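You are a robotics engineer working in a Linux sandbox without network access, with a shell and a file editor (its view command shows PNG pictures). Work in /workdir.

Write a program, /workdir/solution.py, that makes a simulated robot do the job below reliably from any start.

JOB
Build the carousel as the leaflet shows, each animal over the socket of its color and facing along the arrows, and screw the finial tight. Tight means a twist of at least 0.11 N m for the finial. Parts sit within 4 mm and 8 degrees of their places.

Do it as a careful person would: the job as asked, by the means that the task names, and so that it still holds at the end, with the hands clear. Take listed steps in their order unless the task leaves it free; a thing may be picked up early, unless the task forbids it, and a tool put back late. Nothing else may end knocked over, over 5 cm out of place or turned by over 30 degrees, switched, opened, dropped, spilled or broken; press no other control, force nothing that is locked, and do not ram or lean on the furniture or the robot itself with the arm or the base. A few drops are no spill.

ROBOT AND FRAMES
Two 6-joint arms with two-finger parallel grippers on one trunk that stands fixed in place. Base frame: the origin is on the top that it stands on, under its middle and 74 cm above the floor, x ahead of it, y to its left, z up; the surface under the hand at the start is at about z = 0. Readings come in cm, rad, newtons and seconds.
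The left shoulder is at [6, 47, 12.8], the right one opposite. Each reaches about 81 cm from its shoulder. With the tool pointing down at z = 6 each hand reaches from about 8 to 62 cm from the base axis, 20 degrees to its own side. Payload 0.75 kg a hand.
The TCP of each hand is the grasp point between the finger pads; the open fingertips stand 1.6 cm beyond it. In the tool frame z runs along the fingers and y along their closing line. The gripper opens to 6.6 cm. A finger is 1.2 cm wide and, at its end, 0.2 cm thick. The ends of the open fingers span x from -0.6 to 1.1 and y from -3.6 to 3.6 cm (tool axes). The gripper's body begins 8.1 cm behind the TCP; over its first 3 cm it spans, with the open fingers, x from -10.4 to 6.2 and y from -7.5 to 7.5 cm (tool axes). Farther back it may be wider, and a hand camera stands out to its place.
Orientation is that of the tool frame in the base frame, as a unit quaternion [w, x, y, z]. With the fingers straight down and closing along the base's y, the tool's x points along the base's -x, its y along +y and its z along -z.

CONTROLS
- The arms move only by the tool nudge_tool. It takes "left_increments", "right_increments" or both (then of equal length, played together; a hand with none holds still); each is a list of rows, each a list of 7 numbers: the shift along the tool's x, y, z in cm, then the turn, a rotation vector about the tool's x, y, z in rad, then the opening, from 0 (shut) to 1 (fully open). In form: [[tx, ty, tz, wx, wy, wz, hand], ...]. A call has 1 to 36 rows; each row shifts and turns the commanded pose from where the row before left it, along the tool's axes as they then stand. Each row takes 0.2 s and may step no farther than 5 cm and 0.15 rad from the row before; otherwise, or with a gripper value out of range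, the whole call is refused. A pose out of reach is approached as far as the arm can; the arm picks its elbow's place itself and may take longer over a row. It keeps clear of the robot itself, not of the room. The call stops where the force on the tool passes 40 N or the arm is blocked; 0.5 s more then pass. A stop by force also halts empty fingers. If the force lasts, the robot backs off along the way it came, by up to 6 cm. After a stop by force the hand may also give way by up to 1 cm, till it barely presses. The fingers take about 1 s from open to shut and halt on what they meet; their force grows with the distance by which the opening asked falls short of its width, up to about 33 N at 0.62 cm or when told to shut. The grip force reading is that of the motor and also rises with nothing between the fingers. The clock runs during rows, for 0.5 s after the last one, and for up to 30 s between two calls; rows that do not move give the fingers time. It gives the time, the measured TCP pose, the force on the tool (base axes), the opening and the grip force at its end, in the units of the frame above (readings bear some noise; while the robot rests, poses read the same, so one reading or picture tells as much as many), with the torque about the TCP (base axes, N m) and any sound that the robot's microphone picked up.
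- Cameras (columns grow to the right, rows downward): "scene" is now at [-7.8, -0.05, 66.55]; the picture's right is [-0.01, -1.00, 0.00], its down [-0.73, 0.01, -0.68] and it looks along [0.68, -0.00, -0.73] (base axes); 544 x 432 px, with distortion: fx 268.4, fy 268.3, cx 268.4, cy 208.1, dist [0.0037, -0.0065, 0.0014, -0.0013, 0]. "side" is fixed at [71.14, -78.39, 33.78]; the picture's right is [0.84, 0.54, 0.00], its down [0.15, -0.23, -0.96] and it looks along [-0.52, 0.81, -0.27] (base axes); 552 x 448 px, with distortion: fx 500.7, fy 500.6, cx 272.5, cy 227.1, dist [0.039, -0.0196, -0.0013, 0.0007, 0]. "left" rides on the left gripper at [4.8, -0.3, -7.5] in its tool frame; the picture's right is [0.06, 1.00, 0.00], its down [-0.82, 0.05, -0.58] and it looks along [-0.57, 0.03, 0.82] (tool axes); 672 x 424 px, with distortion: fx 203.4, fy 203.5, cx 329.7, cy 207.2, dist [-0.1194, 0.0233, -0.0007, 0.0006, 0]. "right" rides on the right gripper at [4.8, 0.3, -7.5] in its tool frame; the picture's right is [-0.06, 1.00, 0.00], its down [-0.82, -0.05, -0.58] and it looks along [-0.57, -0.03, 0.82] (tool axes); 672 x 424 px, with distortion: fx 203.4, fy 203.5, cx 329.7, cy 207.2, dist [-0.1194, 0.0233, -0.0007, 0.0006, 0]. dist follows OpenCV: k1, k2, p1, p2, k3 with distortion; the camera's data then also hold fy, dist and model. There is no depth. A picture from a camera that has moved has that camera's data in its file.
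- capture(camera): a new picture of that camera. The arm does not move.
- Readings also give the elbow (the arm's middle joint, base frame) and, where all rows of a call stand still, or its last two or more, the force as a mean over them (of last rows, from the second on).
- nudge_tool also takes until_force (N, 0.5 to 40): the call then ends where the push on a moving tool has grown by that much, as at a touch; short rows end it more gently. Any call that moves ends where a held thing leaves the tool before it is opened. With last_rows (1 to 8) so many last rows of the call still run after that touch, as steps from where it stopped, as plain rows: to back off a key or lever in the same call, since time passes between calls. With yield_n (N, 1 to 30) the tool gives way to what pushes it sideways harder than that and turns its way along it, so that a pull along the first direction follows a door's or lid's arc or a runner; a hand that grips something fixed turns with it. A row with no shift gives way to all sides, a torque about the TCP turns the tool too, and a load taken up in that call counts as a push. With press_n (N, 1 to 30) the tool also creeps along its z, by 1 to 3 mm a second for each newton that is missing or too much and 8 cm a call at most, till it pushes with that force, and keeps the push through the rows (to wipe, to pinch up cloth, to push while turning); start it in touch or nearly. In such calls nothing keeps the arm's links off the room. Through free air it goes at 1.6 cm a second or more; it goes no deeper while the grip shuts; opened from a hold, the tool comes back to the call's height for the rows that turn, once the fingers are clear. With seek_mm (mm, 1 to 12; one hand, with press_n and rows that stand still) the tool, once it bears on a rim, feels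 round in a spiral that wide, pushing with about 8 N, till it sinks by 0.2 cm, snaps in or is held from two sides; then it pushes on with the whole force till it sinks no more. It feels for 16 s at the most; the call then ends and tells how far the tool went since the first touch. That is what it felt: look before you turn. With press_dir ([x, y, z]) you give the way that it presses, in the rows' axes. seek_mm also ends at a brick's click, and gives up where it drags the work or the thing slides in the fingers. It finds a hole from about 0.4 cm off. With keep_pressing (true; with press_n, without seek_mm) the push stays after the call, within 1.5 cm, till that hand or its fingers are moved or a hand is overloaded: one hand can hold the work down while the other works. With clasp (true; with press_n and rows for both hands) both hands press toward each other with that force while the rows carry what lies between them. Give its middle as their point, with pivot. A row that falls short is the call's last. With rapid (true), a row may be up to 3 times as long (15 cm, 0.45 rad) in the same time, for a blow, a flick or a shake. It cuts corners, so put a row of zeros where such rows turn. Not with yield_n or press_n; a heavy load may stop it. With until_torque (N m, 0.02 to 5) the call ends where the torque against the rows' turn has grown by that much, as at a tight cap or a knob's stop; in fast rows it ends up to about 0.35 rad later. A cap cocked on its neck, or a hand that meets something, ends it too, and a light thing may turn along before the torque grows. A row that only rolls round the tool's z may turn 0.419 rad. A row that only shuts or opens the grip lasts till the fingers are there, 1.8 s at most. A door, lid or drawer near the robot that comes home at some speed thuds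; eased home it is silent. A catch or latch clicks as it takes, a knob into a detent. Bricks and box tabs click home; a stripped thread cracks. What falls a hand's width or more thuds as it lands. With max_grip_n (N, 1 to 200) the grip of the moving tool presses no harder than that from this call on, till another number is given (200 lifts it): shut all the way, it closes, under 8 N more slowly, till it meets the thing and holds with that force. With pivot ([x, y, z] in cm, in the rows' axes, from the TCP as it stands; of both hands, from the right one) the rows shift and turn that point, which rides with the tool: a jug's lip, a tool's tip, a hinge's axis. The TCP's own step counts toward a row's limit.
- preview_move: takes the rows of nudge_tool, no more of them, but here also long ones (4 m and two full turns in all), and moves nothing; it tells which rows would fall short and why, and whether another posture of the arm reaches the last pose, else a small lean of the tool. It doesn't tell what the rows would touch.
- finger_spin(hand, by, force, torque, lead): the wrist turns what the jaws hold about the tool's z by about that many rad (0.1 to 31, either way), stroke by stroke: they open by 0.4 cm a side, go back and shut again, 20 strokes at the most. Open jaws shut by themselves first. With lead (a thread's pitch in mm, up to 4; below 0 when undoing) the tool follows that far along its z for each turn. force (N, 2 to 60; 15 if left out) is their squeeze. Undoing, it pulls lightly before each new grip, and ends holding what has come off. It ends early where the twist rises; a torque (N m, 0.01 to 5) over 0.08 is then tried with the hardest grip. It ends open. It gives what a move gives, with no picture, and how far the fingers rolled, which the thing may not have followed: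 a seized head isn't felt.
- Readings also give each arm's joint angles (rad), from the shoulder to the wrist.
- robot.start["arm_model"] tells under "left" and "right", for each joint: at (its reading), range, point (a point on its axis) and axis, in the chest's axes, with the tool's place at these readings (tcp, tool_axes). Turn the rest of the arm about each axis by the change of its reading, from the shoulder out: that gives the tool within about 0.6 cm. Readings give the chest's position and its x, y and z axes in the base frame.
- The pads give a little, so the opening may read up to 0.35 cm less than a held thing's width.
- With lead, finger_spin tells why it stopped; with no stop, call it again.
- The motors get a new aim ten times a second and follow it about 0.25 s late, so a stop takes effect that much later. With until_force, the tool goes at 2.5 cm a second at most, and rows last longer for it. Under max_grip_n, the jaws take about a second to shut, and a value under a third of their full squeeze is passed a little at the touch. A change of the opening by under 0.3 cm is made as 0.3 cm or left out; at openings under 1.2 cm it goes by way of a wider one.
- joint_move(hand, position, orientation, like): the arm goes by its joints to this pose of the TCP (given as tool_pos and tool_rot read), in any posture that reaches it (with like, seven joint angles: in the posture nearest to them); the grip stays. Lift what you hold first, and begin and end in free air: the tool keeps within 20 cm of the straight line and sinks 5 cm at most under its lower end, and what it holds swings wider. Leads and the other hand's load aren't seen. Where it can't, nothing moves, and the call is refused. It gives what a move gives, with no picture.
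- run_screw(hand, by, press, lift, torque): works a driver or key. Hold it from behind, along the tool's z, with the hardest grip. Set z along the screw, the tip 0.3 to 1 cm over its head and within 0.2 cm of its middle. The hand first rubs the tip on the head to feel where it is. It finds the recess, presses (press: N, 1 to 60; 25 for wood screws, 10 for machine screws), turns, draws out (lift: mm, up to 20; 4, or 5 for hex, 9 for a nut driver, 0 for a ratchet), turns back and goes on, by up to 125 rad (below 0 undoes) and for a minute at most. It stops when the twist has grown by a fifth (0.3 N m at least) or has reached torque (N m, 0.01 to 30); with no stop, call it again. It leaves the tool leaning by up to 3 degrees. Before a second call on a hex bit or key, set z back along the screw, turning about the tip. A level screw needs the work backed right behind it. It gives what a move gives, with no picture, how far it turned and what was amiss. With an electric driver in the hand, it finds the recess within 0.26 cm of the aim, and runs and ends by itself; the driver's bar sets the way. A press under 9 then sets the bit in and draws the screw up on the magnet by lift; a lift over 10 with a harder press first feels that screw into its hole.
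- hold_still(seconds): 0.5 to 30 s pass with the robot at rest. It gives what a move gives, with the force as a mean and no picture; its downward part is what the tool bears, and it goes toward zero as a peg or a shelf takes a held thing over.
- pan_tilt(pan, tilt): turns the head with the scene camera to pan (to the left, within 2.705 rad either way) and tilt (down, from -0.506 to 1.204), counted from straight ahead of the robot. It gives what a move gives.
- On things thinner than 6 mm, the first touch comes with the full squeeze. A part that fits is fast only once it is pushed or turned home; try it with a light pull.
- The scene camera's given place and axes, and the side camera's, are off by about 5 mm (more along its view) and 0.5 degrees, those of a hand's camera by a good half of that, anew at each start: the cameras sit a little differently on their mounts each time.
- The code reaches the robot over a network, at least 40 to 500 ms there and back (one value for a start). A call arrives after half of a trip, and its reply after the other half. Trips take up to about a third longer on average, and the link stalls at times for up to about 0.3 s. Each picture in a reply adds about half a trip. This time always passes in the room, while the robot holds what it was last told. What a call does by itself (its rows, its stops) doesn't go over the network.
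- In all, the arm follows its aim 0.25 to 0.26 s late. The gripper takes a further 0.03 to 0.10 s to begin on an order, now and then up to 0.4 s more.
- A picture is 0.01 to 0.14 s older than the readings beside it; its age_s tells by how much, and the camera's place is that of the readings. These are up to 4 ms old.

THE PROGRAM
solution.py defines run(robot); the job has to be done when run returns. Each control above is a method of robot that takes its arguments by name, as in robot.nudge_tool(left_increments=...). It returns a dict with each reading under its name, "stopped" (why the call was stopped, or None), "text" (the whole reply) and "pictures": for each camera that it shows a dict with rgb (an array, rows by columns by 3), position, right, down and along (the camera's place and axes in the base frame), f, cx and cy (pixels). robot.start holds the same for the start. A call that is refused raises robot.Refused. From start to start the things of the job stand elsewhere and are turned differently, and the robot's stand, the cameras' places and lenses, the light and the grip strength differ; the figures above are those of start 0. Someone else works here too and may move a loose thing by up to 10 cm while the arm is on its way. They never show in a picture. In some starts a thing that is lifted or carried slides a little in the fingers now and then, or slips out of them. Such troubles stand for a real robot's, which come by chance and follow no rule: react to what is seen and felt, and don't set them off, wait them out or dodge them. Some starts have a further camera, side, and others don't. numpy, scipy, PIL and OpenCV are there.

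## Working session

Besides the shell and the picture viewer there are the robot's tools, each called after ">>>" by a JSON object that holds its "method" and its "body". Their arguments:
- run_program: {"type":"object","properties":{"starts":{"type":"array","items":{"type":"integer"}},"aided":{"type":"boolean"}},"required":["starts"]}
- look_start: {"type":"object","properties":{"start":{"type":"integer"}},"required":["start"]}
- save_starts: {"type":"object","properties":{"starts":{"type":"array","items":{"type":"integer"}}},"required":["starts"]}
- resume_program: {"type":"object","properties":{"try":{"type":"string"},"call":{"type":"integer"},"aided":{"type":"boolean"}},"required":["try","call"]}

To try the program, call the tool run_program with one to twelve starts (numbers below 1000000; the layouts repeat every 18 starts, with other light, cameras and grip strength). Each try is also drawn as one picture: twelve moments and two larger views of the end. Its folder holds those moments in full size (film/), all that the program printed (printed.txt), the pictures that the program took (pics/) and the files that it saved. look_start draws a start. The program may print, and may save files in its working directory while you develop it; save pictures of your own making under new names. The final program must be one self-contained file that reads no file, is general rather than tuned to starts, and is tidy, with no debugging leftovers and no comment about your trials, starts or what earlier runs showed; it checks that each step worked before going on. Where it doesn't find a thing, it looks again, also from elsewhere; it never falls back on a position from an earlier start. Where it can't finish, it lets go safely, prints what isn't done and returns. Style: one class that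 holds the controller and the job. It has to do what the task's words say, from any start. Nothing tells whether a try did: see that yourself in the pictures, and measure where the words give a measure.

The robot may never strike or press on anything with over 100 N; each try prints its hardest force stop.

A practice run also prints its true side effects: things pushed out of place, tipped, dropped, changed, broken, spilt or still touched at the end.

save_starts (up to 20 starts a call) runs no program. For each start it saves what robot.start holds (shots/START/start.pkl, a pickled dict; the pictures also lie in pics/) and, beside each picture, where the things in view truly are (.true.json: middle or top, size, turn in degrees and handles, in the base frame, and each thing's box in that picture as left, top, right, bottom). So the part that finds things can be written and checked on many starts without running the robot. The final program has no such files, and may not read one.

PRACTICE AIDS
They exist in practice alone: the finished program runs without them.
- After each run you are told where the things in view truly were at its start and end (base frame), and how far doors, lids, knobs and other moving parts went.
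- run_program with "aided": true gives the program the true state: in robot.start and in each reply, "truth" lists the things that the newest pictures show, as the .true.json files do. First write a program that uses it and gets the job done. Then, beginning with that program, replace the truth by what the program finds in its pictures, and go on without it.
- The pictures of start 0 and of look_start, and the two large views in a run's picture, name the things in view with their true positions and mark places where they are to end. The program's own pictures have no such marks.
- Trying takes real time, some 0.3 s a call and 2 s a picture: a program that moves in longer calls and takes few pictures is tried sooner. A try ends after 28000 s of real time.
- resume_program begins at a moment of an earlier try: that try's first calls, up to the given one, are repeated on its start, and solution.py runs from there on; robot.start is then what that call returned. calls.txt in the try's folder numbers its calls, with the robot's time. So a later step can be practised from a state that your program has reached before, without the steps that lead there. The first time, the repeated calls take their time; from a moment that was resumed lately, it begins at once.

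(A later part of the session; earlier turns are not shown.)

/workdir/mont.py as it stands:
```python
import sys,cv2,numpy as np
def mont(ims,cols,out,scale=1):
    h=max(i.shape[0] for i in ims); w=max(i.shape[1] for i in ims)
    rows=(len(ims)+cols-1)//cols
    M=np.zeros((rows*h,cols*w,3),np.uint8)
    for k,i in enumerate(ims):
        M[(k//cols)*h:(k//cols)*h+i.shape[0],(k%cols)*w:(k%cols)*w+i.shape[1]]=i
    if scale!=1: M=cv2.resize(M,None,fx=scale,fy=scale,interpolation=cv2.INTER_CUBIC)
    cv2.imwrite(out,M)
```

>>> {"method": "run_program", "body": {"starts": [1,2,5,6,7,8,10,11,13,14,15,17], "aided": true}}

```text
start 1: the program ran to its end; ended at 1585 s after 928 calls; force stops 8, the hardest at 63 N; side effects: none; picture: runs/024_start1/film.png
truly, at the start (base frame, cm): brass washer middle [26.0, 17.0, 2.2], turned -90.0 degrees; carousel platform middle [43.5, 26.5, 2.7], turned -70.0 degrees; column drum middle [49.2, 0.0, 3.0], turned -90.0 degrees; column drum middle [51.3, 10.9, 3.0], turned -161.0 degrees; striped canopy middle [41.8, -16.7, 3.3], turned -167.0 degrees; crown ring middle [54.4, -34.1, 1.2], turned 106.0 degrees; carousel pole middle [29.0, 41.0, 5.8], turned -90.0 degrees; short bead middle [22.8, -34.1, 1.8], turned -52.0 degrees; wooden duck middle [18.6, -4.1, 0.8], turned 65.0 degrees; carousel pole middle [35.0, 41.0, 5.8], turned -90.0 degrees; long bead middle [26.7, -25.5, 2.6], turned 18.0 degrees; wooden whale middle [20.4, 16.2, 1.9], turned -49.0 degrees; carousel pole middle [41.0, 41.0, 5.8], turned -90.0 degrees; short bead middle [46.9, -40.6, 0.6], turned 45.0 degrees; wooden rabbit middle [24.9, 31.6, 3.2], turned 143.0 degrees; carousel pole middle [47.0, 41.0, 5.8], turned -90.0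 degrees
truly, at the end (base frame, cm): brass washer middle [20.7, -10.6, 3.4], turned 54.0 degrees; carousel platform middle [20.4, -10.6, 5.1], turned -108.0 degrees; column drum middle [20.0, -10.6, 8.3], turned 13.0 degrees; column drum middle [19.6, -10.6, 11.9], turned -42.0 degrees; striped canopy middle [19.2, -10.6, 15.8], turned -37.0 degrees; crown ring middle [18.9, -10.6, 18.5], turned -107.0 degrees; carousel pole middle [18.0, -16.2, 8.7], turned -39.0 degrees; short bead middle [14.7, -8.8, 5.7], turned -115.0 degrees; wooden duck middle [14.3, -8.9, 8.1], turned -109.0 degrees; carousel pole middle [25.3, -12.4, 9.6], turned 65.0 degrees; long bead middle [18.3, -16.1, 6.9], turned 7.0 degrees; wooden whale middle [17.9, -16.1, 9.9], turned -20.0 degrees; carousel pole middle [21.5, -5.1, 9.1], turned -158.0 degrees; short bead middle [25.7, -12.4, 7.0], turned 3.0 degrees; wooden rabbit middle [25.3, -12.4, 9.6], turned 84.0 degrees; carousel pole middle [14.3, -8.9, 8.2], turned -68.0 degrees
Setback: the snail does not go in
Setback: the finial does not go in
Setback: the right arm stopped: stopped in row 4 (right hand): the held thing left the tool; the commanded pose is now the measured one
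Setback: the right arm stopped: stopped in row 4 (right hand): the force on the tool passed its limit at 40 N (the readings are from after the stop); the commanded pose is now the measured one
Setback: the right arm stopped: stopped in row 3 (right hand): the force on the tool passed its limit at 40 N (the readings are from after the stop); the commanded pose is now the measured one
Setback: the right arm stopped: stopped in row 5 (right hand): the force on the tool passed its limit at 40 N (the readings are from after the stop); the commanded pose is now the measured one
Setback: the right arm stopped: stopped in row 6 (right hand): the force on the tool passed its limit at 40 N (the readings are from after the stop); the commanded pose is now the measured one
Setback: the finial has slipped out of the hand
Setback: the left arm stopped: stopped in row 11 (left hand): the force on the tool passed its limit at 53 N (the readings are from after the stop); the commanded pose is now the measured one
Setback: the left arm stopped: stopped in row 11 (left hand): the force on the tool passed its limit at 47 N (the readings are from after the stop); the commanded pose is now the measured one
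Setback: the left arm stopped: stopped in row 11 (left hand): the force on the tool passed its limit at 63 N (the readings are from after the stop); the commanded pose is now the measured one
Setback: the left arm stopped: stopped in row 3 (left hand): the force on the tool passed its limit at 47 N (the readings are from after the stop); the commanded pose is now the measured one
ABORTED
Not done: the finial
Not done: screwing the finial tight
calls 928 clock 1585.2 cpu 83

start 2: the program ran to its end; ended at 1703 s after 1035 calls; force stops 0; side effects: none; picture: runs/024_start2/film.png
truly, at the start (base frame, cm): brass washer middle [26.0, 17.0, 2.2], turned -90.0 degrees; carousel platform middle [43.5, 26.5, 2.7], turned -70.0 degrees; column drum middle [46.3, 11.8, 3.0], turned -66.0 degrees; column drum middle [51.0, 5.9, 3.0], turned -54.0 degrees; striped canopy middle [43.5, -17.5, 3.3], turned -90.0 degrees; crown ring middle [47.2, -39.2, 0.6], turned -114.0 degrees; carousel pole middle [29.0, 41.0, 5.8], turned -90.0 degrees; short bead middle [26.3, -18.8, 1.8], turned 93.0 degrees; wooden duck middle [18.3, -21.3, 0.8], turned 93.0 degrees; carousel pole middle [35.0, 41.0, 5.8], turned -90.0 degrees; long bead middle [29.3, -36.1, 2.6], turned -19.0 degrees; wooden whale middle [30.1, 18.7, 2.8], turned 93.0 degrees; carousel pole middle [41.0, 41.0, 5.8], turned -90.0 degrees; short bead middle [54.6, -38.8, 0.6], turned -92.0 degrees; wooden rabbit middle [17.1, 29.8, 2.0], turned -64.0 degrees; carousel pole middle [47.0, 41.0, 5.8], turned -90.0 degrees
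truly, at the end (base frame, cm): brass washer middle [34.5, 4.7, 3.6], turned 172.0 degrees; carousel platform middle [34.5, 4.8, 5.3], turned 89.0 degrees; column drum middle [34.5, 4.8, 8.6], turned -9.0 degrees; column drum middle [34.5, 4.8, 12.2], turned 1.0 degrees; striped canopy middle [34.5, 4.7, 16.1], turned -33.0 degrees; crown ring middle [34.5, 4.7, 18.8], turned -115.0 degrees; carousel pole middle [34.6, 10.4, 9.2], turned -168.0 degrees; short bead middle [40.3, 4.7, 6.6], turned -128.0 degrees; wooden duck middle [40.3, 4.6, 9.1], turned 87.0 degrees; carousel pole middle [28.7, 4.8, 9.2], turned -16.0 degrees; long bead middle [34.5, 10.5, 7.4], turned -136.0 degrees; wooden whale middle [34.6, 10.4, 10.4], turned 180.0 degrees; carousel pole middle [34.5, -1.0, 9.2], turned -17.0 degrees; short bead middle [28.7, 4.8, 6.6], turned -21.0 degrees; wooden rabbit middle [28.7, 4.8, 9.2], turned -93.0 degrees; carousel pole middle [40.3, 4.7, 9.2], turned 133.0 degrees
Setback: the yellow drum is no longer where it was
Setback: the long bead does not go in
Setback: the right arm stopped: stopped in row 5 (right hand): the held thing left the tool; the commanded pose is now the measured one
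Setback: the canopy has slipped out of the hand
The carousel is built, and the finial is tight.
calls 1035 clock 1702.7 cpu 59

start 5: the program ran to its end; ended at 1761 s after 1062 calls; force stops 0; side effects: none; picture: runs/024_start5/film.png
truly, at the start (base frame, cm): brass washer middle [26.0, 17.0, 2.2], turned -90.0 degrees; carousel platform middle [43.5, 26.5, 2.7], turned -70.0 degrees; column drum middle [50.4, 3.4, 3.0], turned -112.0 degrees; column drum middle [51.1, 9.3, 3.0], turned -76.0 degrees; striped canopy middle [43.5, -17.5, 3.3], turned -90.0 degrees; crown ring middle [54.3, -34.6, 1.2], turned 71.0 degrees; carousel pole middle [29.0, 41.0, 5.8], turned -90.0 degrees; short bead middle [19.2, -25.9, 0.6], turned -157.0 degrees; wooden duck middle [30.9, -40.0, 0.8], turned -31.0 degrees; carousel pole middle [35.0, 41.0, 5.8], turned -90.0 degrees; long bead middle [23.8, -10.5, 2.6], turned -63.0 degrees; wooden whale middle [16.3, -7.2, 1.6], turned -32.0 degrees; carousel pole middle [41.0, 41.0, 5.8], turned -90.0 degrees; short bead middle [39.2, -36.1, 1.8], turned -85.0 degrees; wooden rabbit middle [19.7, 41.1, 2.0], turned -14.0 degrees; carousel pole middle [47.0, 41.0, 5.8], turned -90.0 degrees
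truly, at the end (base frame, cm): brass washer middle [34.5, 4.7, 3.6], turned 169.0 degrees; carousel platform middle [34.5, 4.7, 5.3], turned 176.0 degrees; column drum middle [34.5, 4.7, 8.6], turned -139.0 degrees; column drum middle [34.5, 4.6, 12.2], turned -39.0 degrees; striped canopy middle [34.5, 4.7, 16.1], turned -5.0 degrees; crown ring middle [34.5, 4.7, 18.8], turned 157.0 degrees; carousel pole middle [28.5, 5.2, 9.2], turned -89.0 degrees; short bead middle [34.9, 10.4, 6.6], turned -86.0 degrees; wooden duck middle [34.9, 10.4, 9.1], turned 178.0 degrees; carousel pole middle [34.0, -1.1, 9.2], turned 10.0 degrees; long bead middle [28.6, 5.1, 7.4], turned -43.0 degrees; wooden whale middle [28.5, 5.2, 10.4], turned -90.0 degrees; carousel pole middle [40.2, 4.3, 9.2], turned -105.0 degrees; short bead middle [34.1, -1.1, 6.6], turned -109.0 degrees; wooden rabbit middle [34.0, -1.2, 9.2], turned -5.0 degrees; carousel pole middle [34.9, 10.4, 9.2], turned 111.0 degrees
Setback: the teal drum is no longer where it was
Setback: the short bead does not go in
Setback: the long bead does not go in
Setback: the canopy does not go in
The carousel is built, and the finial is tight.
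calls 1062 clock 1760.7 cpu 50

start 6: the program ran to its end; ended at 1959 s after 1166 calls; force stops 0; side effects: none; picture: runs/024_start6/film.png
truly, at the start (base frame, cm): brass washer middle [26.0, 12.0, 2.2], turned -90.0 degrees; carousel platform middle [43.5, 21.5, 2.7], turned -70.0 degrees; column drum middle [49.1, 5.4, 3.0], turned -13.0 degrees; column drum middle [48.5, -0.6, 3.0], turned 0.0 degrees; striped canopy middle [43.5, -22.5, 3.3], turned -90.0 degrees; crown ring middle [36.8, -43.3, 1.3], turned 20.0 degrees; carousel pole middle [29.0, 36.0, 5.8], turned -90.0 degrees; short bead middle [30.6, -31.3, 1.8], turned -4.0 degrees; wooden duck middle [20.0, -12.2, 0.8], turned -64.0 degrees; carousel pole middle [35.0, 36.0, 5.8], turned -90.0 degrees; long bead middle [20.4, -31.9, 1.4], turned 81.0 degrees; wooden whale middle [26.9, 43.9, 0.8], turned -21.0 degrees; carousel pole middle [41.0, 36.0, 5.8], turned -90.0 degrees; short bead middle [54.7, -39.5, 0.6], turned 166.0 degrees; wooden rabbit middle [17.9, 13.0, 2.0], turned 12.0 degrees; carousel pole middle [47.0, 36.0, 5.8], turned -90.0 degrees
truly, at the end (base frame, cm): brass washer middle [34.5, -0.8, 3.6], turned -43.0 degrees; carousel platform middle [34.5, -0.8, 5.3], turned 152.0 degrees; column drum middle [34.5, -0.8, 8.6], turned 10.0 degrees; column drum middle [34.5, -0.8, 12.2], turned 25.0 degrees; striped canopy middle [34.5, -0.8, 16.1], turned 170.0 degrees; crown ring middle [34.5, -0.8, 18.8], turned 106.0 degrees; carousel pole middle [29.3, 1.9, 9.2], turned -116.0 degrees; short bead middle [37.1, 4.2, 6.6], turned 39.0 degrees; wooden duck middle [37.0, 4.2, 9.1], turned 152.0 degrees; carousel pole middle [31.7, -5.9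, 9.2], turned -57.0 degrees; long bead middle [29.3, 1.9, 7.4], turned -120.0 degrees; wooden whale middle [29.3, 2.0, 10.4], turned -115.0 degrees; carousel pole middle [39.5, -3.6, 9.2], turned -136.0 degrees; short bead middle [31.7, -5.9, 6.6], turned 38.0 degrees; wooden rabbit middle [31.7, -5.9, 9.2], turned -29.0 degrees; carousel pole middle [37.1, 4.2, 9.2], turned 176.0 degrees
Setback: the crown ring does not go in
Setback: the crown ring does not go in
Setback: the crown ring does not go in
Setback: the crown ring does not go in
The carousel is built, and the finial is tight.
calls 1166 clock 1959.2 cpu 62

start 7: the program ran to its end; ended at 2656 s after 1304 calls; force stops 0; side effects: none; picture: runs/024_start7/film.png
truly, at the start (base frame, cm): brass washer middle [26.0, 17.0, 2.2], turned -90.0 degrees; carousel platform middle [43.5, 26.5, 2.7], turned -70.0 degrees; column drum middle [52.1, -0.7, 3.0], turned -90.0 degrees; column drum middle [49.2, 9.0, 3.0], turned -90.0 degrees; striped canopy middle [41.5, -17.7, 3.3], turned -176.0 degrees; crown ring middle [41.0, -38.2, 1.3], turned -166.0 degrees; carousel pole middle [29.0, 41.0, 5.8], turned -90.0 degrees; short bead middle [27.6, -21.2, 1.8], turned 79.0 degrees; wooden duck middle [20.3, -20.8, 1.9], turned 52.0 degrees; carousel pole middle [35.0, 41.0, 5.8], turned -90.0 degrees; long bead middle [22.8, -13.4, 2.6], turned -114.0 degrees; wooden whale middle [16.7, 22.9, 1.6], turned 104.0 degrees; carousel pole middle [41.0, 41.0, 5.8], turned -90.0 degrees; short bead middle [36.9, -31.2, 1.8], turned 148.0 degrees; wooden rabbit middle [18.8, 36.8, 0.8], turned -99.0 degrees; carousel pole middle [47.0, 41.0, 5.8], turned -90.0 degrees
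truly, at the end (base frame, cm): brass washer middle [34.7, 4.5, 3.6], turned 167.0 degrees; carousel platform middle [34.7, 4.5, 5.3], turned -7.0 degrees; column drum middle [34.7, 4.6, 8.6], turned -106.0 degrees; column drum middle [34.7, 4.6, 12.2], turned -106.0 degrees; striped canopy middle [34.7, 4.6, 16.1], turned -156.0 degrees; crown ring middle [34.8, 4.5, 18.8], turned -63.0 degrees; carousel pole middle [40.4, 3.8, 9.2], turned -86.0 degrees; short bead middle [34.1, -1.2, 6.6], turned -162.0 degrees; wooden duck middle [34.1, -1.2, 9.1], turned -4.0 degrees; carousel pole middle [35.3, 10.1, 9.2], turned 108.0 degrees; long bead middle [28.9, 5.2, 7.4], turned -74.0 degrees; wooden whale middle [40.4, 3.9, 10.4], turned 87.0 degrees; carousel pole middle [28.9, 5.2, 9.2], turned -159.0 degrees; short bead middle [35.3, 10.2, 6.6], turned 36.0 degrees; wooden rabbit middle [35.3, 10.1, 9.2], turned 173.0 degrees; carousel pole middle [34.0, -1.2, 9.2], turned -39.0 degrees
Setback: the platform is no longer where it was
Setback: the long bead does not go in
Setback: the left arm stopped: stopped in row 10 (left hand): the held thing left the tool; the commanded pose is now the measured one
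Setback: the rabbit has slipped out of the hand
Setback: the duck does not go in
Setback: the whale does not go in
Setback: the canopy does not go in
Setback: the finial does not show in its place
Setback: the finial is not in view
Setback: the finial is not in view
Setback: the finial is not in view
Setback: the finial is not in view
ABORTED
Not done: the finial
Not done: screwing the finial tight
calls 1304 clock 2656.1 cpu 137

start 8: the program ran to its end; ended at 1904 s after 1041 calls; force stops 0; side effects: none; picture: runs/024_start8/film.png
truly, at the start (base frame, cm): brass washer middle [26.0, 17.0, 2.2], turned -90.0 degrees; carousel platform middle [43.5, 26.5, 2.7], turned -70.0 degrees; column drum middle [47.5, -1.1, 3.0], turned -5.0 degrees; column drum middle [50.7, 10.7, 3.0], turned -44.0 degrees; striped canopy middle [43.5, -17.5, 3.3], turned -90.0 degrees; crown ring middle [54.8, -37.2, 1.3], turned 81.0 degrees; carousel pole middle [29.0, 41.0, 5.8], turned -90.0 degrees; short bead middle [10.0, -32.4, 0.6], turned 122.0 degrees; wooden duck middle [19.1, -5.9, 1.9], turned 144.0 degrees; carousel pole middle [35.0, 41.0, 5.8], turned -90.0 degrees; long bead middle [26.5, -37.4, 2.6], turned 41.0 degrees; wooden whale middle [19.8, 32.8, 1.6], turned 6.0 degrees; carousel pole middle [41.0, 41.0, 5.8], turned -90.0 degrees; short bead middle [35.6, -36.4, 1.8], turned 141.0 degrees; wooden rabbit middle [27.8, 29.4, 3.2], turned -101.0 degrees; carousel pole middle [47.0, 41.0, 5.8], turned -90.0 degrees
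truly, at the end (base frame, cm): brass washer middle [34.6, 4.7, 3.6], turned 170.0 degrees; carousel platform middle [34.6, 4.7, 5.3], turned 175.0 degrees; column drum middle [34.6, 4.7, 8.6], turned 18.0 degrees; column drum middle [34.6, 4.7, 12.2], turned 4.0 degrees; striped canopy middle [34.7, 4.7, 16.1], turned -132.0 degrees; crown ring middle [34.6, 4.7, 18.8], turned -99.0 degrees; carousel pole middle [28.9, 5.1, 9.2], turned -16.0 degrees; short bead middle [35.2, 10.4, 6.6], turned -45.0 degrees; wooden duck middle [35.1, 10.4, 9.1], turned 176.0 degrees; carousel pole middle [34.1, -1.1, 9.2], turned -23.0 degrees; long bead middle [28.9, 5.2, 7.4], turned -68.0 degrees; wooden whale middle [29.0, 5.0, 10.4], turned -95.0 degrees; carousel pole middle [40.5, 4.3, 9.2], turned 129.0 degrees; short bead middle [34.2, -1.1, 6.6], turned 109.0 degrees; wooden rabbit middle [34.1, -1.2, 9.2], turned -8.0 degrees; carousel pole middle [35.1, 10.4, 9.2], turned -114.0 degrees
Setback: the snail does not go in
The carousel is built, and the finial is tight.
calls 1041 clock 1904.0 cpu 64

start 10: the program ran to its end; ended at 1571 s after 831 calls; force stops 0; side effects: none; picture: runs/024_start10/film.png
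truly, at the start (base frame, cm): brass washer middle [21.0, 12.0, 2.2], turned -90.0 degrees; carousel platform middle [38.5, 21.5, 2.7], turned -70.0 degrees; column drum middle [41.6, -4.9, 3.0], turned -126.0 degrees; column drum middle [42.2, 2.4, 3.0], turned 125.0 degrees; striped canopy middle [38.5, -22.5, 3.3], turned -90.0 degrees; crown ring middle [43.1, -38.6, 1.8], turned -178.0 degrees; carousel pole middle [24.0, 36.0, 5.8], turned -90.0 degrees; short bead middle [25.7, -40.4, 1.8], turned -72.0 degrees; wooden duck middle [17.8, -36.2, 3.1], turned 2.0 degrees; carousel pole middle [30.0, 36.0, 5.8], turned -90.0 degrees; long bead middle [12.5, -35.8, 0.9], turned -178.0 degrees; wooden whale middle [11.8, 11.6, 1.6], turned 63.0 degrees; carousel pole middle [36.0, 36.0, 5.8], turned -90.0 degrees; short bead middle [38.0, -43.7, 0.6], turned 87.0 degrees; wooden rabbit middle [12.6, -3.3, 2.0], turned 39.0 degrees; carousel pole middle [42.0, 36.0, 5.8], turned -90.0 degrees
truly, at the end (base frame, cm): brass washer middle [29.7, -0.6, 3.6], turned -61.0 degrees; carousel platform middle [29.6, -0.6, 5.3], turned -179.0 degrees; column drum middle [29.7, -0.6, 8.6], turned 178.0 degrees; column drum middle [29.7, -0.6, 12.2], turned 115.0 degrees; striped canopy middle [38.5, -22.5, 3.3], turned -90.0 degrees; crown ring middle [43.1, -38.6, 1.8], turned -178.0 degrees; carousel pole middle [23.8, -0.8, 9.2], turned 179.0 degrees; short bead middle [29.5, 5.1, 6.6], turned 173.0 degrees; wooden duck middle [17.8, -36.2, 3.1], turned 2.0 degrees; carousel pole middle [29.8, -6.4, 9.2], turned -150.0 degrees; long bead middle [12.5, -35.8, 0.9], turned -178.0 degrees; wooden whale middle [11.8, 11.6, 1.6], turned 63.0 degrees; carousel pole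 middle [35.4, -0.5, 9.2], turned -86.0 degrees; short bead middle [29.8, -6.4, 6.6], turned 19.0 degrees; wooden rabbit middle [12.6, -3.3, 2.0], turned 39.0 degrees; carousel pole middle [29.5, 5.2, 9.2], turned -115.0 degrees
Setback: the teal drum is no longer where it was
Setback: the long bead is not in view
Setback: the long bead is not in view
Setback: the long bead is not in view
Setback: the long bead is not in view
Setback: the long bead is not in view
Setback: the long bead is not in view
Setback: the long bead is not in view
Setback: the long bead is not in view
Setback: the long bead is not in view
Setback: the long bead is not in view
Setback: the long bead is not in view
ABORTED
Not done: the long bead at the blue socket
Not done: the rabbit at the pink socket
Not done: the duck at the yellow socket
Not done: the snail at the green socket
Not done: the whale at the blue socket
Not done: the canopy
Not done: the crown ring
Not done: the finial
Not done: screwing the finial tight
calls 831 clock 1571.2 cpu 49

start 11: the program ran to its end; ended at 1652 s after 999 calls; force stops 0; side effects: none; picture: runs/024_start11/film.png
truly, at the start (base frame, cm): brass washer middle [21.0, 12.0, 2.2], turned -90.0 degrees; carousel platform middle [38.5, 21.5, 2.7], turned -70.0 degrees; column drum middle [44.5, -9.1, 3.0], turned -27.0 degrees; column drum middle [46.9, 6.6, 3.0], turned 167.0 degrees; striped canopy middle [38.5, -22.5, 3.3], turned -90.0 degrees; crown ring middle [47.5, -38.6, 1.8], turned 35.0 degrees; carousel pole middle [24.0, 36.0, 5.8], turned -90.0 degrees; short bead middle [11.2, -16.2, 0.6], turned -178.0 degrees; wooden duck middle [25.6, -27.1, 3.1], turned 8.0 degrees; carousel pole middle [30.0, 36.0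, 5.8], turned -90.0 degrees; long bead middle [23.5, -33.1, 2.6], turned -134.0 degrees; wooden whale middle [15.7, -0.2, 1.6], turned -100.0 degrees; carousel pole middle [36.0, 36.0, 5.8], turned -90.0 degrees; short bead middle [34.1, -34.7, 1.8], turned 26.0 degrees; wooden rabbit middle [11.2, 9.6, 2.0], turned 112.0 degrees; carousel pole middle [42.0, 36.0, 5.8], turned -90.0 degrees
truly, at the end (base frame, cm): brass washer middle [29.4, -0.6, 3.6], turned -29.0 degrees; carousel platform middle [29.4, -0.6, 5.3], turned 172.0 degrees; column drum middle [29.3, -0.5, 8.6], turned 13.0 degrees; column drum middle [29.3, -0.5, 12.2], turned 149.0 degrees; striped canopy middle [29.3, -0.5, 16.1], turned 21.0 degrees; crown ring middle [29.3, -0.6, 18.8], turned 105.0 degrees; carousel pole middle [23.6, 0.2, 9.2], turned -7.0 degrees; short bead middle [30.2, 5.1, 6.6], turned -149.0 degrees; wooden duck middle [30.2, 5.2, 9.1], turned 173.0 degrees; carousel pole middle [28.5, -6.3, 9.2], turned 1.0 degrees; long bead middle [23.7, 0.2, 7.4], turned 45.0 degrees; wooden whale middle [23.6, 0.1, 10.4], turned -99.0 degrees; carousel pole middle [35.2, -1.4, 9.2], turned -97.0 degrees; short bead middle [28.6, -6.3, 6.6], turned -109.0 degrees; wooden rabbit middle [28.6, -6.2, 9.2], turned -9.0 degrees; carousel pole middle [30.2, 5.1, 9.2], turned -48.0 degrees
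The carousel is built, and the finial is tight.
calls 999 clock 1652.1 cpu 45

start 13: the program ran to its end; ended at 1401 s after 858 calls; force stops 0; side effects: none; picture: runs/024_start13/film.png
truly, at the start (base frame, cm): brass washer middle [21.0, 12.0, 2.2], turned -90.0 degrees; carousel platform middle [38.5, 21.5, 2.7], turned -70.0 degrees; column drum middle [44.3, -8.8, 3.0], turned -67.0 degrees; column drum middle [45.8, 7.5, 3.0], turned 31.0 degrees; striped canopy middle [36.4, -21.3, 3.3], turned -88.0 degrees; crown ring middle [46.9, -39.7, 1.8], turned -59.0 degrees; carousel pole middle [24.0, 36.0, 5.8], turned -90.0 degrees; short bead middle [18.5, -16.2, 1.8], turned 165.0 degrees; wooden duck middle [28.7, -41.8, 3.1], turned -88.0 degrees; carousel pole middle [30.0, 36.0, 5.8], turned -90.0 degrees; long bead middle [23.9, -40.3, 2.6], turned -27.0 degrees; wooden whale middle [12.7, 4.2, 0.8], turned -104.0 degrees; carousel pole middle [36.0, 36.0, 5.8], turned -90.0 degrees; short bead middle [30.4, -34.7, 1.8], turned 2.0 degrees; wooden rabbit middle [22.3, 20.4, 3.2], turned -65.0 degrees; carousel pole middle [42.0, 36.0, 5.8], turned -90.0 degrees
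truly, at the end (base frame, cm): brass washer middle [29.7, -0.4, 3.6], turned -65.0 degrees; carousel platform middle [29.6, -0.4, 5.3], turned -4.0 degrees; column drum middle [29.6, -0.4, 8.6], turned -73.0 degrees; column drum middle [29.6, -0.3, 12.2], turned 17.0 degrees; striped canopy middle [29.6, -0.3, 16.1], turned 16.0 degrees; crown ring middle [29.6, -0.3, 18.8], turned -67.0 degrees; carousel pole middle [35.4, -0.7, 9.2], turned -56.0 degrees; short bead middle [29.2, -6.1, 6.6], turned 45.0 degrees; wooden duck middle [29.4, -6.0, 9.1], turned -6.0 degrees; carousel pole middle [30.1, 5.4, 9.2], turned -95.0 degrees; long bead middle [23.9, 0.1, 7.4], turned -160.0 degrees; wooden whale middle [35.4, -0.7, 10.4], turned 85.0 degrees; carousel pole middle [23.9, 0.0, 9.2], turned -18.0 degrees; short bead middle [30.1, 5.3, 6.6], turned -104.0 degrees; wooden rabbit middle [30.2, 5.3, 9.2], turned 173.0 degrees; carousel pole middle [29.3, -6.0, 9.2], turned -21.0 degrees
Setback: the short bead does not go in
Setback: the long bead does not go in
Setback: the finial does not go in
Setback: no way to take the finial to its place
Setback: no way to take the finial to its place
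Setback: no way to take the finial to its place
Setback: no way to take the finial to its place
Setback: no way to take the finial to its place
Setback: no way to take the finial to its place
Setback: no way to take the finial to its place
Setback: no way to take the finial to its place
Setback: no way to take the finial to its place
ABORTED
Not done: the finial
Not done: screwing the finial tight
calls 858 clock 1401.1 cpu 184

start 14: the program ran to its end; ended at 1110 s after 736 calls; force stops 10, the hardest at 53 N; side effects: none; picture: runs/024_start14/film.png
truly, at the start (base frame, cm): brass washer middle [26.0, 17.0, 2.2], turned -90.0 degrees; carousel platform middle [43.5, 26.5, 2.7], turned -70.0 degrees; column drum middle [51.7, 10.4, 3.0], turned 164.0 degrees; column drum middle [49.3, 5.2, 3.0], turned 105.0 degrees; striped canopy middle [43.5, -17.5, 3.3], turned -90.0 degrees; crown ring middle [46.1, -38.3, 1.3], turned 94.0 degrees; carousel pole middle [29.0, 41.0, 5.8], turned -90.0 degrees; short bead middle [17.2, -21.1, 0.6], turned 140.0 degrees; wooden duck middle [25.2, -25.8, 3.1], turned -80.0 degrees; carousel pole middle [35.0, 41.0, 5.8], turned -90.0 degrees; long bead middle [16.5, -7.5, 1.4], turned -74.0 degrees; wooden whale middle [23.5, 21.8, 2.8], turned 175.0 degrees; carousel pole middle [41.0, 41.0, 5.8], turned -90.0 degrees; short bead middle [58.2, -29.3, 0.6], turned 62.0 degrees; wooden rabbit middle [19.7, 41.7, 0.8], turned -115.0 degrees; carousel pole middle [47.0, 41.0, 5.8], turned -90.0 degrees
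truly, at the end (base frame, cm): brass washer middle [34.6, 4.2, 3.6], turned 173.0 degrees; carousel platform middle [34.6, 4.3, 5.3], turned -173.0 degrees; column drum middle [34.6, 4.3, 8.6], turned 179.0 degrees; column drum middle [34.6, 4.3, 12.2], turned 89.0 degrees; striped canopy middle [43.5, -17.5, 3.3], turned -90.0 degrees; crown ring middle [46.1, -38.4, 1.2], turned 95.0 degrees; carousel pole middle [28.9, 3.7, 9.2], turned -82.0 degrees; short bead middle [33.9, 10.1, 6.6], turned 132.0 degrees; wooden duck middle [25.2, -25.8, 3.1], turned -80.0 degrees; carousel pole middle [35.3, -1.4, 9.2], turned -146.0 degrees; long bead middle [28.8, 3.6, 7.4], turned 0.0 degrees; wooden whale middle [23.5, 21.8, 2.8], turned 175.0 degrees; carousel pole middle [40.4, 5.0, 9.2], turned 142.0 degrees; short bead middle [35.3, -1.5, 6.6], turned 105.0 degrees; wooden rabbit middle [19.7, 41.7, 0.8], turned -115.0 degrees; carousel pole middle [34.0, 10.1, 9.2], turned -139.0 degrees
Setback: the pole does not go in
Setback: the pole does not go in
Setback: the left arm stopped: stopped in row 1 (left hand): the force on the tool passed its limit at 53 N (the readings are from after the stop); the commanded pose is now the measured one
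Setback: the left arm stopped: stopped in row 1 (left hand): the force on the tool passed its limit at 43 N (the readings are from after the stop); the commanded pose is now the measured one
Setback: the left arm stopped: stopped in row 1 (left hand): the force on the tool passed its limit at 42 N (the readings are from after the stop); the commanded pose is now the measured one
Setback: the left arm stopped: stopped in row 1 (left hand): the force on the tool passed its limit at 43 N (the readings are from after the stop); the commanded pose is now the measured one
Setback: the left arm stopped: stopped in row 1 (left hand): the force on the tool passed its limit at 46 N (the readings are from after the stop); the commanded pose is now the measured one
Setback: the left arm stopped: stopped in row 1 (left hand): the force on the tool passed its limit at 47 N (the readings are from after the stop); the commanded pose is now the measured one
Setback: the left arm stopped: stopped in row 1 (left hand): the force on the tool passed its limit at 42 N (the readings are from after the stop); the commanded pose is now the measured one
Setback: the left arm stopped: stopped in row 1 (left hand): the force on the tool passed its limit at 53 N (the readings are from after the stop); the commanded pose is now the measured one
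Setback: the left arm stopped: stopped in row 1 (left hand): the force on the tool passed its limit at 42 N (the readings are from after the stop); the commanded pose is now the measured one
Setback: the left arm stopped: stopped in row 1 (left hand): the force on the tool passed its limit at 40 N (the readings are from after the stop); the commanded pose is now the measured one
ABORTED
Not done: the rabbit at the pink socket
Not done: the duck at the yellow socket
Not done: the snail at the green socket
Not done: the whale at the blue socket
Not done: the canopy
Not done: the crown ring
Not done: the finial
Not done: screwing the finial tight
calls 736 clock 1110.0 cpu 69

start 15: the program ran to its end; ended at 1906 s after 1069 calls; force stops 0; side effects: none; picture: runs/024_start15/film.png
truly, at the start (base frame, cm): brass washer middle [26.0, 17.0, 2.2], turned -90.0 degrees; carousel platform middle [43.5, 26.5, 2.7], turned -70.0 degrees; column drum middle [50.2, -5.4, 3.0], turned 39.0 degrees; column drum middle [46.7, 11.2, 3.0], turned -128.0 degrees; striped canopy middle [43.5, -17.5, 3.3], turned -90.0 degrees; crown ring middle [36.5, -38.8, 1.3], turned -1.0 degrees; carousel pole middle [29.0, 41.0, 5.8], turned -90.0 degrees; short bead middle [15.5, -35.2, 0.6], turned -24.0 degrees; wooden duck middle [29.2, -30.0, 3.1], turned 144.0 degrees; carousel pole middle [35.0, 41.0, 5.8], turned -90.0 degrees; long bead middle [22.8, -25.9, 2.6], turned -101.0 degrees; wooden whale middle [20.1, 7.0, 0.8], turned 93.0 degrees; carousel pole middle [41.0, 41.0, 5.8], turned -90.0 degrees; short bead middle [36.3, -29.9, 1.8], turned 165.0 degrees; wooden rabbit middle [25.0, 23.8, 3.2], turned -130.0 degrees; carousel pole middle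 [47.0, 41.0, 5.8], turned -90.0 degrees
truly, at the end (base frame, cm): brass washer middle [34.5, 4.6, 3.6], turned 167.0 degrees; carousel platform middle [34.6, 4.6, 5.3], turned 173.0 degrees; column drum middle [34.6, 4.6, 8.6], turned 63.0 degrees; column drum middle [34.6, 4.6, 12.2], turned -58.0 degrees; striped canopy middle [34.5, 4.6, 16.1], turned -43.0 degrees; crown ring middle [34.5, 4.6, 18.8], turned -168.0 degrees; carousel pole middle [28.7, 5.2, 9.2], turned 165.0 degrees; short bead middle [35.3, 10.4, 6.6], turned 81.0 degrees; wooden duck middle [35.3, 10.4, 9.1], turned 172.0 degrees; carousel pole middle [33.9, -1.1, 9.2], turned 5.0 degrees; long bead middle [28.7, 5.3, 7.4], turned -47.0 degrees; wooden whale middle [28.6, 5.2, 10.4], turned -94.0 degrees; carousel pole middle [40.3, 3.9, 9.2], turned -126.0 degrees; short bead middle [33.8, -1.2, 6.6], turned 90.0 degrees; wooden rabbit middle [33.9, -1.2, 9.2], turned -9.0 degrees; carousel pole middle [35.3, 10.4, 9.2], turned 110.0 degrees
Setback: the teal drum does not go in
Setback: the fingers have missed the short bead
Setback: the short bead does not go in
Setback: the whale does not go in
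The carousel is built, and the finial is tight.
calls 1069 clock 1906.3 cpu 73

start 17: the program ran to its end; ended at 1527 s after 931 calls; force stops 0; side effects: none; picture: runs/024_start17/film.png
truly, at the start (base frame, cm): brass washer middle [26.0, 17.0, 2.2], turned -90.0 degrees; carousel platform middle [43.5, 26.5, 2.7], turned -70.0 degrees; column drum middle [51.0, -3.0, 3.0], turned 44.0 degrees; column drum middle [46.0, 6.0, 3.0], turned 9.0 degrees; striped canopy middle [43.5, -17.5, 3.3], turned -90.0 degrees; crown ring middle [51.7, -34.5, 1.8], turned 127.0 degrees; carousel pole middle [29.0, 41.0, 5.8], turned -90.0 degrees; short bead middle [22.6, -29.0, 1.8], turned -9.0 degrees; wooden duck middle [20.4, -38.2, 1.9], turned 139.0 degrees; carousel pole middle [35.0, 41.0, 5.8], turned -90.0 degrees; long bead middle [16.6, -30.7, 1.4], turned -174.0 degrees; wooden whale middle [35.1, 44.5, 2.8], turned -14.0 degrees; carousel pole middle [41.0, 41.0, 5.8], turned -90.0 degrees; short bead middle [35.3, -31.4, 1.8], turned -109.0 degrees; wooden rabbit middle [24.6, 30.9, 3.2], turned 133.0 degrees; carousel pole middle [47.0, 41.0, 5.8], turned -90.0 degrees
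truly, at the end (base frame, cm): brass washer middle [34.5, 4.7, 3.6], turned 104.0 degrees; carousel platform middle [34.5, 4.7, 5.3], turned 175.0 degrees; column drum middle [34.5, 4.7, 8.6], turned 85.0 degrees; column drum middle [34.5, 4.7, 12.2], turned 76.0 degrees; striped canopy middle [34.5, 4.7, 16.1], turned -144.0 degrees; crown ring middle [34.5, 4.7, 18.8], turned 180.0 degrees; carousel pole middle [28.7, 5.2, 9.2], turned 171.0 degrees; short bead middle [35.0, 10.5, 6.6], turned 97.0 degrees; wooden duck middle [35.0, 10.4, 9.1], turned 177.0 degrees; carousel pole middle [34.0, -1.1, 9.2], turned -4.0 degrees; long bead middle [40.2, 4.3, 7.4], turned -12.0 degrees; wooden whale middle [28.7, 5.3, 10.4], turned -94.0 degrees; carousel pole middle [40.3, 4.3, 9.2], turned -115.0 degrees; short bead middle [34.0, -1.0, 6.6], turned 162.0 degrees; wooden rabbit middle [34.0, -1.0, 9.2], turned -6.0 degrees; carousel pole middle [35.0, 10.5, 9.2], turned 104.0 degrees
The carousel is built, and the finial is tight.
calls 931 clock 1526.7 cpu 62
```

```bash
cd /workdir && cp -r src src_024; for s in 1 7 13; do echo == $s; awk '/^-- finial/{p=1} p' runs/024_start$s/trace.txt | cut -c1-210 | sed 's/stopped in row//; s/(the readings.*//' | head -42; done
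```

```text
== 1
-- finial None call 765 t 1290.8
 plan right cost 7.8 w 2.9 tilt 0 at [-16.5 -36.7 -0.0] lean 0 rest [-19.0 -9.5 0.0]
  feel 777 [1.9 0.7 -0.5 -0.1 1.2 0.0] sh 0.93 w 2.76
  feel 779 [0.0 0.1 -0.1 0.0 0.1 0.0] sh 0.94 w 2.76
  release 782 [-19.19 -9.45 0.02] F [-1 -5 6]
 examine 788 finial -> finial [-18.8 -8.1 0.9] lean 79
-- finial None call 788 t 1344.2
 plan right cost 8.6 w 2.9 tilt 52 at [-18.8 -8.1 0.9] lean 79 
  feel 797 [0.9 0.6 -1.5 0.0 -21.4 0.0] sh 0.79 w 2.76
-- finial None call 797 t 1373.6
  feel 799 [-0.0 0.0 -0.1 0.0 -1.1 0.1] sh 0.85 w 2.76
  mouth [1.0 0.1 -1.3] sh 0.50
  feel 801 [-0.0 0.0 0.1 0.0 -0.4 0.0] sh 0.85 w 2.76
  enter False [-0.3 -0.5 4.5] [-2.3 -5.3 17.2] [0.6 1.6 4.2] [0.1 0.5 11.4] [1.2 2.6 1.9] [1.3 -0.3 9.4] [0.3 1.5 -2.5] [-1.0 -1.2 3.5] [2.1 0.3 -1.9] [0.3 -0.4 5.1]
Setback: the finial does not go in
-- finial None call 850 t 1467.3
  feel 852 [4.7 -0.0 1.8 0.0 -1.1 0.0] sh 0.75 w 2.76
  mouth [1.2 0.0 -1.1] sh 0.53
  feel 855 [-0.1 0.0 0.3 0.0 -0.6 0.0] sh 0.73 w 2.76
Setback: the right arm stopped:  4 (right hand): the held thing left the tool; the commanded pose is now the measured one
  anchor 880  4 (right hand): the held thing left the tool; the comma 
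-- finial None call 881 t 1517.3
Setback: the right arm stopped:  4 (right hand): the force on the tool passed its limit at 40 N 
  anchor 883  4 (right hand): the force on the tool passed its limit  
-- finial None call 884 t 1521.1
Setback: the right arm stopped:  3 (right hand): the force on the tool passed its limit at 40 N 
  anchor 886  3 (right hand): the force on the tool passed its limit  
-- finial None call 887 t 1524.7
Setback: the right arm stopped:  5 (right hand): the force on the tool passed its limit at 40 N 
  anchor 889  5 (right hand): the force on the tool passed its limit  
-- finial None call 890 t 1529.5
Setback: the right arm stopped:  6 (right hand): the force on the tool passed its limit at 40 N 
  anchor 892  6 (right hand): the force on the tool passed its limit  
-- finial None call 893 t 1534.4
Setback: the finial has slipped out of the hand
-- finial None call 894 t 1535.5
 sweep 900
Setback: the left arm stopped:  11 (left hand): the force on the tool passed its limit at 53 N 
  anchor 902  11 (left hand): the force on the tool passed its limit  
-- finial None call 903 t 1548.9
 sweep 909
Setback: the left arm stopped:  11 (left hand): the force on the tool passed its limit at 47 N 
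== 7
-- finial None call 961 t 1816.0
 sweep 962
 plan right cost 5.6 w 2.9 tilt 38 at [-1.8 -42.0 1.3] lean 0 
  feel 969 [0.0 0.7 -1.8 0.0 0.8 0.0] sh 0.94 w 2.76
-- finial None call 969 t 1849.8
  feel 971 [0.1 -0.0 -0.3 0.0 0.4 0.0] sh 0.95 w 2.76
  release 973 [-2.42 -35.03 1.46] F [1 -4 15]
 examine 979 finial -> finial [-2.5 -35.2 1.3] lean 0
-- finial None call 979 t 1871.6
 sweep 980
 plan right cost 5.6 w 2.9 tilt 38 at [-2.5 -35.2 1.3] lean 0 
  feel 987 [-0.7 0.6 -2.0 0.0 1.4 0.0] sh 0.95 w 2.76
-- finial None call 987 t 1903.4
  feel 989 [0.1 -0.0 -0.2 0.0 0.3 0.0] sh 0.98 w 2.76
  release 991 [-2.47 -35.08 1.45] F [0 -5 16]
 examine 997 finial -> finial [-2.4 -34.0 2.2] lean 76
-- finial None call 997 t 1925.2
 sweep 998
 plan right cost 5.7 w 2.9 tilt 38 at [-2.4 -34.0 2.2] lean 76 
  feel 1007 [-1.2 0.4 -0.2 0.0 -19.8 -0.0] sh 0.77 w 2.76
-- finial None call 1007 t 1957.4
  feel 1009 [3.4 0.3 1.2 -0.0 1.4 -0.0] sh 0.70 w 2.76
  mouth [1.2 -2.7 -0.1] sh 0.56
  feel 1012 [-0.0 -0.0 0.5 0.0 1.0 -0.0] sh 0.75 w 2.76
  enter True [-2.0 0.3 5.7] [-3.9 -1.7 11.1] [2.7 1.2 6.6] [4.2 0.8 8.6]
  release 1033 [0.54 -0.19 21.15] F [3 13 0]
  verify finial [0.0 0.0 0.0 0.0 0.0 0.0] sh 0.00 cov [1.00 0.00]
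  anchor 1037  
  verify finial [0.0 0.0 0.0 0.0 0.0 0.0] sh 0.00 cov [1.00 0.00]
  verify finial [0.0 0.0 0.0 0.0 0.0 0.0] sh 0.00 cov [1.00 0.00]
 examine 1048 finial -> None [0.1 -0.3 20.3] lean 0
Setback: the finial does not show in its place
-- finial None call 1049 t 2036.1
 sweep 1050
 examine 1057 finial -> None [2.6 -6.2 1.2] lean 0
 sweep 1060
 examine 1064 finial -> None [1.0 -4.2 1.2] lean 0
 sweep 1067
 examine 1073 finial -> None [2.3 -2.0 1.2] lean 0
 sweep 1076
 sweep 1078
 sweep 1080
== 13
-- finial None call 768 t 1140.5
 plan right cost 2.5 w 2.9 tilt 15 at [-24.8 -24.6 0.9] lean 61 
  feel 780 [-1.9 0.5 3.5 -0.0 -1.3 0.0] sh 0.56 w 2.77
-- finial None call 780 t 1152.4
  feel 782 [-0.6 -0.1 -3.8 -0.0 9.8 -0.0] sh 0.57 w 2.77
  mouth [1.4 1.2 0.4] sh 0.78
  feel 784 [1.1 0.1 -1.6 0.0 0.6 -0.0] sh 0.91 w 2.77
  enter False [-0.3 -0.6 4.5] [-1.9 -3.0 16.2] [0.4 -0.3 4.5] [-1.0 -2.1 18.4] [-0.5 1.9 4.6] [-1.0 1.5 14.3] [-1.1 0.0 4.5] [-2.3 -5.0 17.9] [-0.6 -0.4 4.5] [1.1 -2.5 16.7]
Setback: the finial does not go in
-- finial None call 830 t 1240.4
  feel 832 [0.9 0.2 -2.4 -0.0 1.5 -0.0] sh 0.92 w 2.74
  release 835 [-19.16 -12.36 0.51] F [-2 -5 23]
 examine 841 finial -> finial [-19.0 -12.3 2.8] lean 180
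-- finial None call 841 t 1260.7
Setback: no way to take the finial to its place
-- finial None call 843 t 1273.3
Setback: no way to take the finial to its place
-- finial None call 845 t 1285.3
Setback: no way to take the finial to its place
-- finial None call 847 t 1300.9
Setback: no way to take the finial to its place
-- finial None call 849 t 1316.3
Setback: no way to take the finial to its place
-- finial None call 851 t 1333.1
Setback: no way to take the finial to its place
-- finial None call 853 t 1350.1
Setback: no way to take the finial to its place
-- finial None call 855 t 1367.7
Setback: no way to take the finial to its place
-- finial None call 856 t 1367.7
Setback: no way to take the finial to its place
ABORTED
-- end call 857 t 1367.7
Not done: the finial
Not done: screwing the finial tight
calls 858 clock 1401.1 cpu 184
```

```bash
cd /workdir && cat t24.py t25.py | head -70; grep -n "finial" runs/024_start13/trace.txt | head -3; grep -n "finial" runs/024_start1/trace.txt | head -3; grep -n "finial" runs/024_start7/trace.txt | head -3
```

```text
# replay a run with its own program, collecting views
import sys,importlib.util,io,contextlib,pickle,numpy as np
from replay import Replay
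def collect(d):
    sp=importlib.util.spec_from_file_location('old',d+'/solution.py'); M=importlib.util.module_from_spec(sp); sp.loader.exec_module(M)
    out=[]; L=M.CarouselBuilder.look; H=M.CarouselBuilder.head_view
    def look(b,arm):
        v=L(b,arm); f=sys._getframe(1).f_code.co_name
        out.append(dict(call=M.BASE_CALL+len(b.robot.log),by=f,picture=v.picture,reading=v.reading,arm=arm.name,width=arm.width,state=M.snapshot(b))); return v
    def head(b):
        v=H(b); out.append(dict(call=M.BASE_CALL+len(b.robot.log),by='head',picture=v.picture,pose=v.pose,free=v.free.copy(),state=M.snapshot(b))); return v
    M.CarouselBuilder.look=look; M.CarouselBuilder.head_view=head; M.guard=lambda s:None
    import os; R=Replay(d); R.log=R.log[:int(os.environ.get('UPTO',9999))]; M.OFFLINE=True; M.CarouselBuilder.finish=lambda b:None
    with contextlib.redirect_stdout(io.StringIO()): M.run(R)
    pickle.dump(out,open(d+'/views.pkl','wb')); return out
def load(d):
    import os,solution as S
    d='runs/'+d; out=pickle.load(open(d+'/views.pkl','rb')) if os.path.exists(d+'/views.pkl') else collect(d); V={}
    first=next((o for o in out if o['by'] not in('calibrate',)),out[-1])
    for o in out:
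        b=S.restore(None,(first if o['by']=='calibrate' else o)['state'])
        if o['by']=='head': v=S.make_view(o['picture'],o['pose'],b.head_gain); v.free=o['free']
        else: arm=next(a for a in b.arms if a.name==o['arm']); v=b.hand_view(arm,o['picture'],o['reading'],o['width']); v.arm=arm
        v.b=b; v.by=o['by']; v.call=o['call']; V[o['call']]=v
    return V
if __name__=='__main__':
    V=load(sys.argv[1]); print([(c,v.by) for c,v in V.items()])
# montage: python3 t25.py [cols=4] [half=100] RUN:call,call RUN:call...
from t24 import *; from dbg import *; from solution import *
opt=dict(a.split('=') for a in sys.argv[1:] if '=' in a); ims=[]; half=int(opt.get('half',100)); size=int(opt.get('size',400))
for a in sys.argv[1:]:
    if '=' in a: continue
    run,cs=a.split(':'); V=load(run); calls=sorted(V)
    for c in map(int,cs.split(',')):
        v=V[c]; items=[]
        if v.by!='head':
            a=v.arm; nxt=V[calls[min(calls.index(c)+1,len(calls)-1)]].b; na=next(x for x in nxt.arms if x.name==a.name)
            if a.load: items=[(a.load.shape.pieces,v.tool@na.hold,(0,255,0))]
        if opt.get('all'): items+=[(t.shape.pieces,t.pose,(0,255,255)) for t in v.b.things if t.sure and (v.by=='head' or t is not v.arm.load)]
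        centre=(336,int(opt.get('y',190))) if v.by!='head' else project(v,[(0,0,8)])[0]
        im=show(v,items,centre,half,size/2/half); cv2.putText(im,str(c),(5,20),0,.7,(0,255,255),2); ims.append(im)
mont(ims,int(opt.get('cols',4)),'v/a.png')
207: examine 578 finial -> finial [-24.8 -24.6 0.9] lean 61
255: examine 698 finial -> None [2.1 -6.4 1.2] lean 0
278:-- finial None call 768 t 1140.5
110: examine 334 finial -> finial [-16.5 -36.7 -0.0] lean 0
265:-- finial None call 765 t 1290.8
270: examine 788 finial -> finial [-18.8 -8.1 0.9] lean 79
140: examine 416 finial -> finial [-1.8 -42.0 1.3] lean 0
327:-- finial None call 961 t 1816.0
331:-- finial None call 969 t 1849.8
```

```bash
cd /workdir && (for s in 1 13 10; do timeout 280 python3 t24.py 024_start$s > /dev/null 2>&1; done) & (cd /workdir; for s in 7 14; do timeout 280 python3 t24.py 024_start$s >/dev/null 2>&1; done); wait; cd /workdir; ls -la runs/024*/views.pkl; cat dbg.py | head -30
```

```text
-rw-r--r-- 1 agent agent 186943899 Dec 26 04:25 runs/024_start1/views.pkl
-rw-r--r-- 1 agent agent 260580325 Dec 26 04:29 runs/024_start10/views.pkl
-rw-r--r-- 1 agent agent 188924847 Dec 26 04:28 runs/024_start13/views.pkl
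-rw-r--r-- 1 agent agent 139912850 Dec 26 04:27 runs/024_start14/views.pkl
-rw-r--r-- 1 agent agent 297711213 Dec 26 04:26 runs/024_start7/views.pkl
from mont import mont
import cv2,numpy as np
import solution as S
def show(view,items,centre=None,half=70,scale=4):
    """items: (pieces, pose, colour)"""
    im=(np.clip(view.rgb,0,1)**.8*255).astype(np.uint8)[...,::-1]
    if centre is None: x0=y0=0; x1,y1=im.shape[1],im.shape[0]
    else:
        c=np.int32(np.clip(centre,half,np.array(im.shape[1::-1])-half)); x0,y0=c-half; x1,y1=c+half
    im=cv2.resize(im[y0:y1,x0:x1],None,fx=scale,fy=scale,interpolation=cv2.INTER_CUBIC)
    for pieces,pose,col in items:
        for p in pieces:
            u=S.pixels(view,S.outline(view,S.carry(S.inverse(view.pose)@pose,p),2)[0])
            for a in (u-[x0,y0]+.5)*scale-.5:
                if np.all(np.abs(a)<5000): cv2.circle(im,tuple(np.int32(np.rint(a)).tolist()),1 if scale>2 else 0,col,-1)
    return im
def showfit(view,shape,pose,half=50,scale=4,centre=None,reach=2):
    """model contour (white) and matched edges (green), misses (red)"""
    seen=S.inverse(view.pose)@pose
    if centre is None: centre=S.project(view,[S.spot_of(pose,shape.middle)])[0]
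    im=show(view,[],centre,half,scale); c=np.int32(np.clip(centre,half,np.array(view.rgb.shape[1::-1])-half)); o=c-half
    P=lambda u:tuple(np.int32(np.rint((u-o+.5)*scale-.5)).tolist())
    for pts,spots,normals,paint,hollow in S.contours(view,shape,seen):
        off,good=S.find_edges(view,spots,normals,paint,reach,hollow)
        for u,n,d,g in zip(spots,normals,off,good):
            cv2.circle(im,P(u),1,(255,255,255) if g else (0,0,255),-1)
            if g: cv2.line(im,P(u),P(u+n*d),(0,255,0),1)
    return im
```

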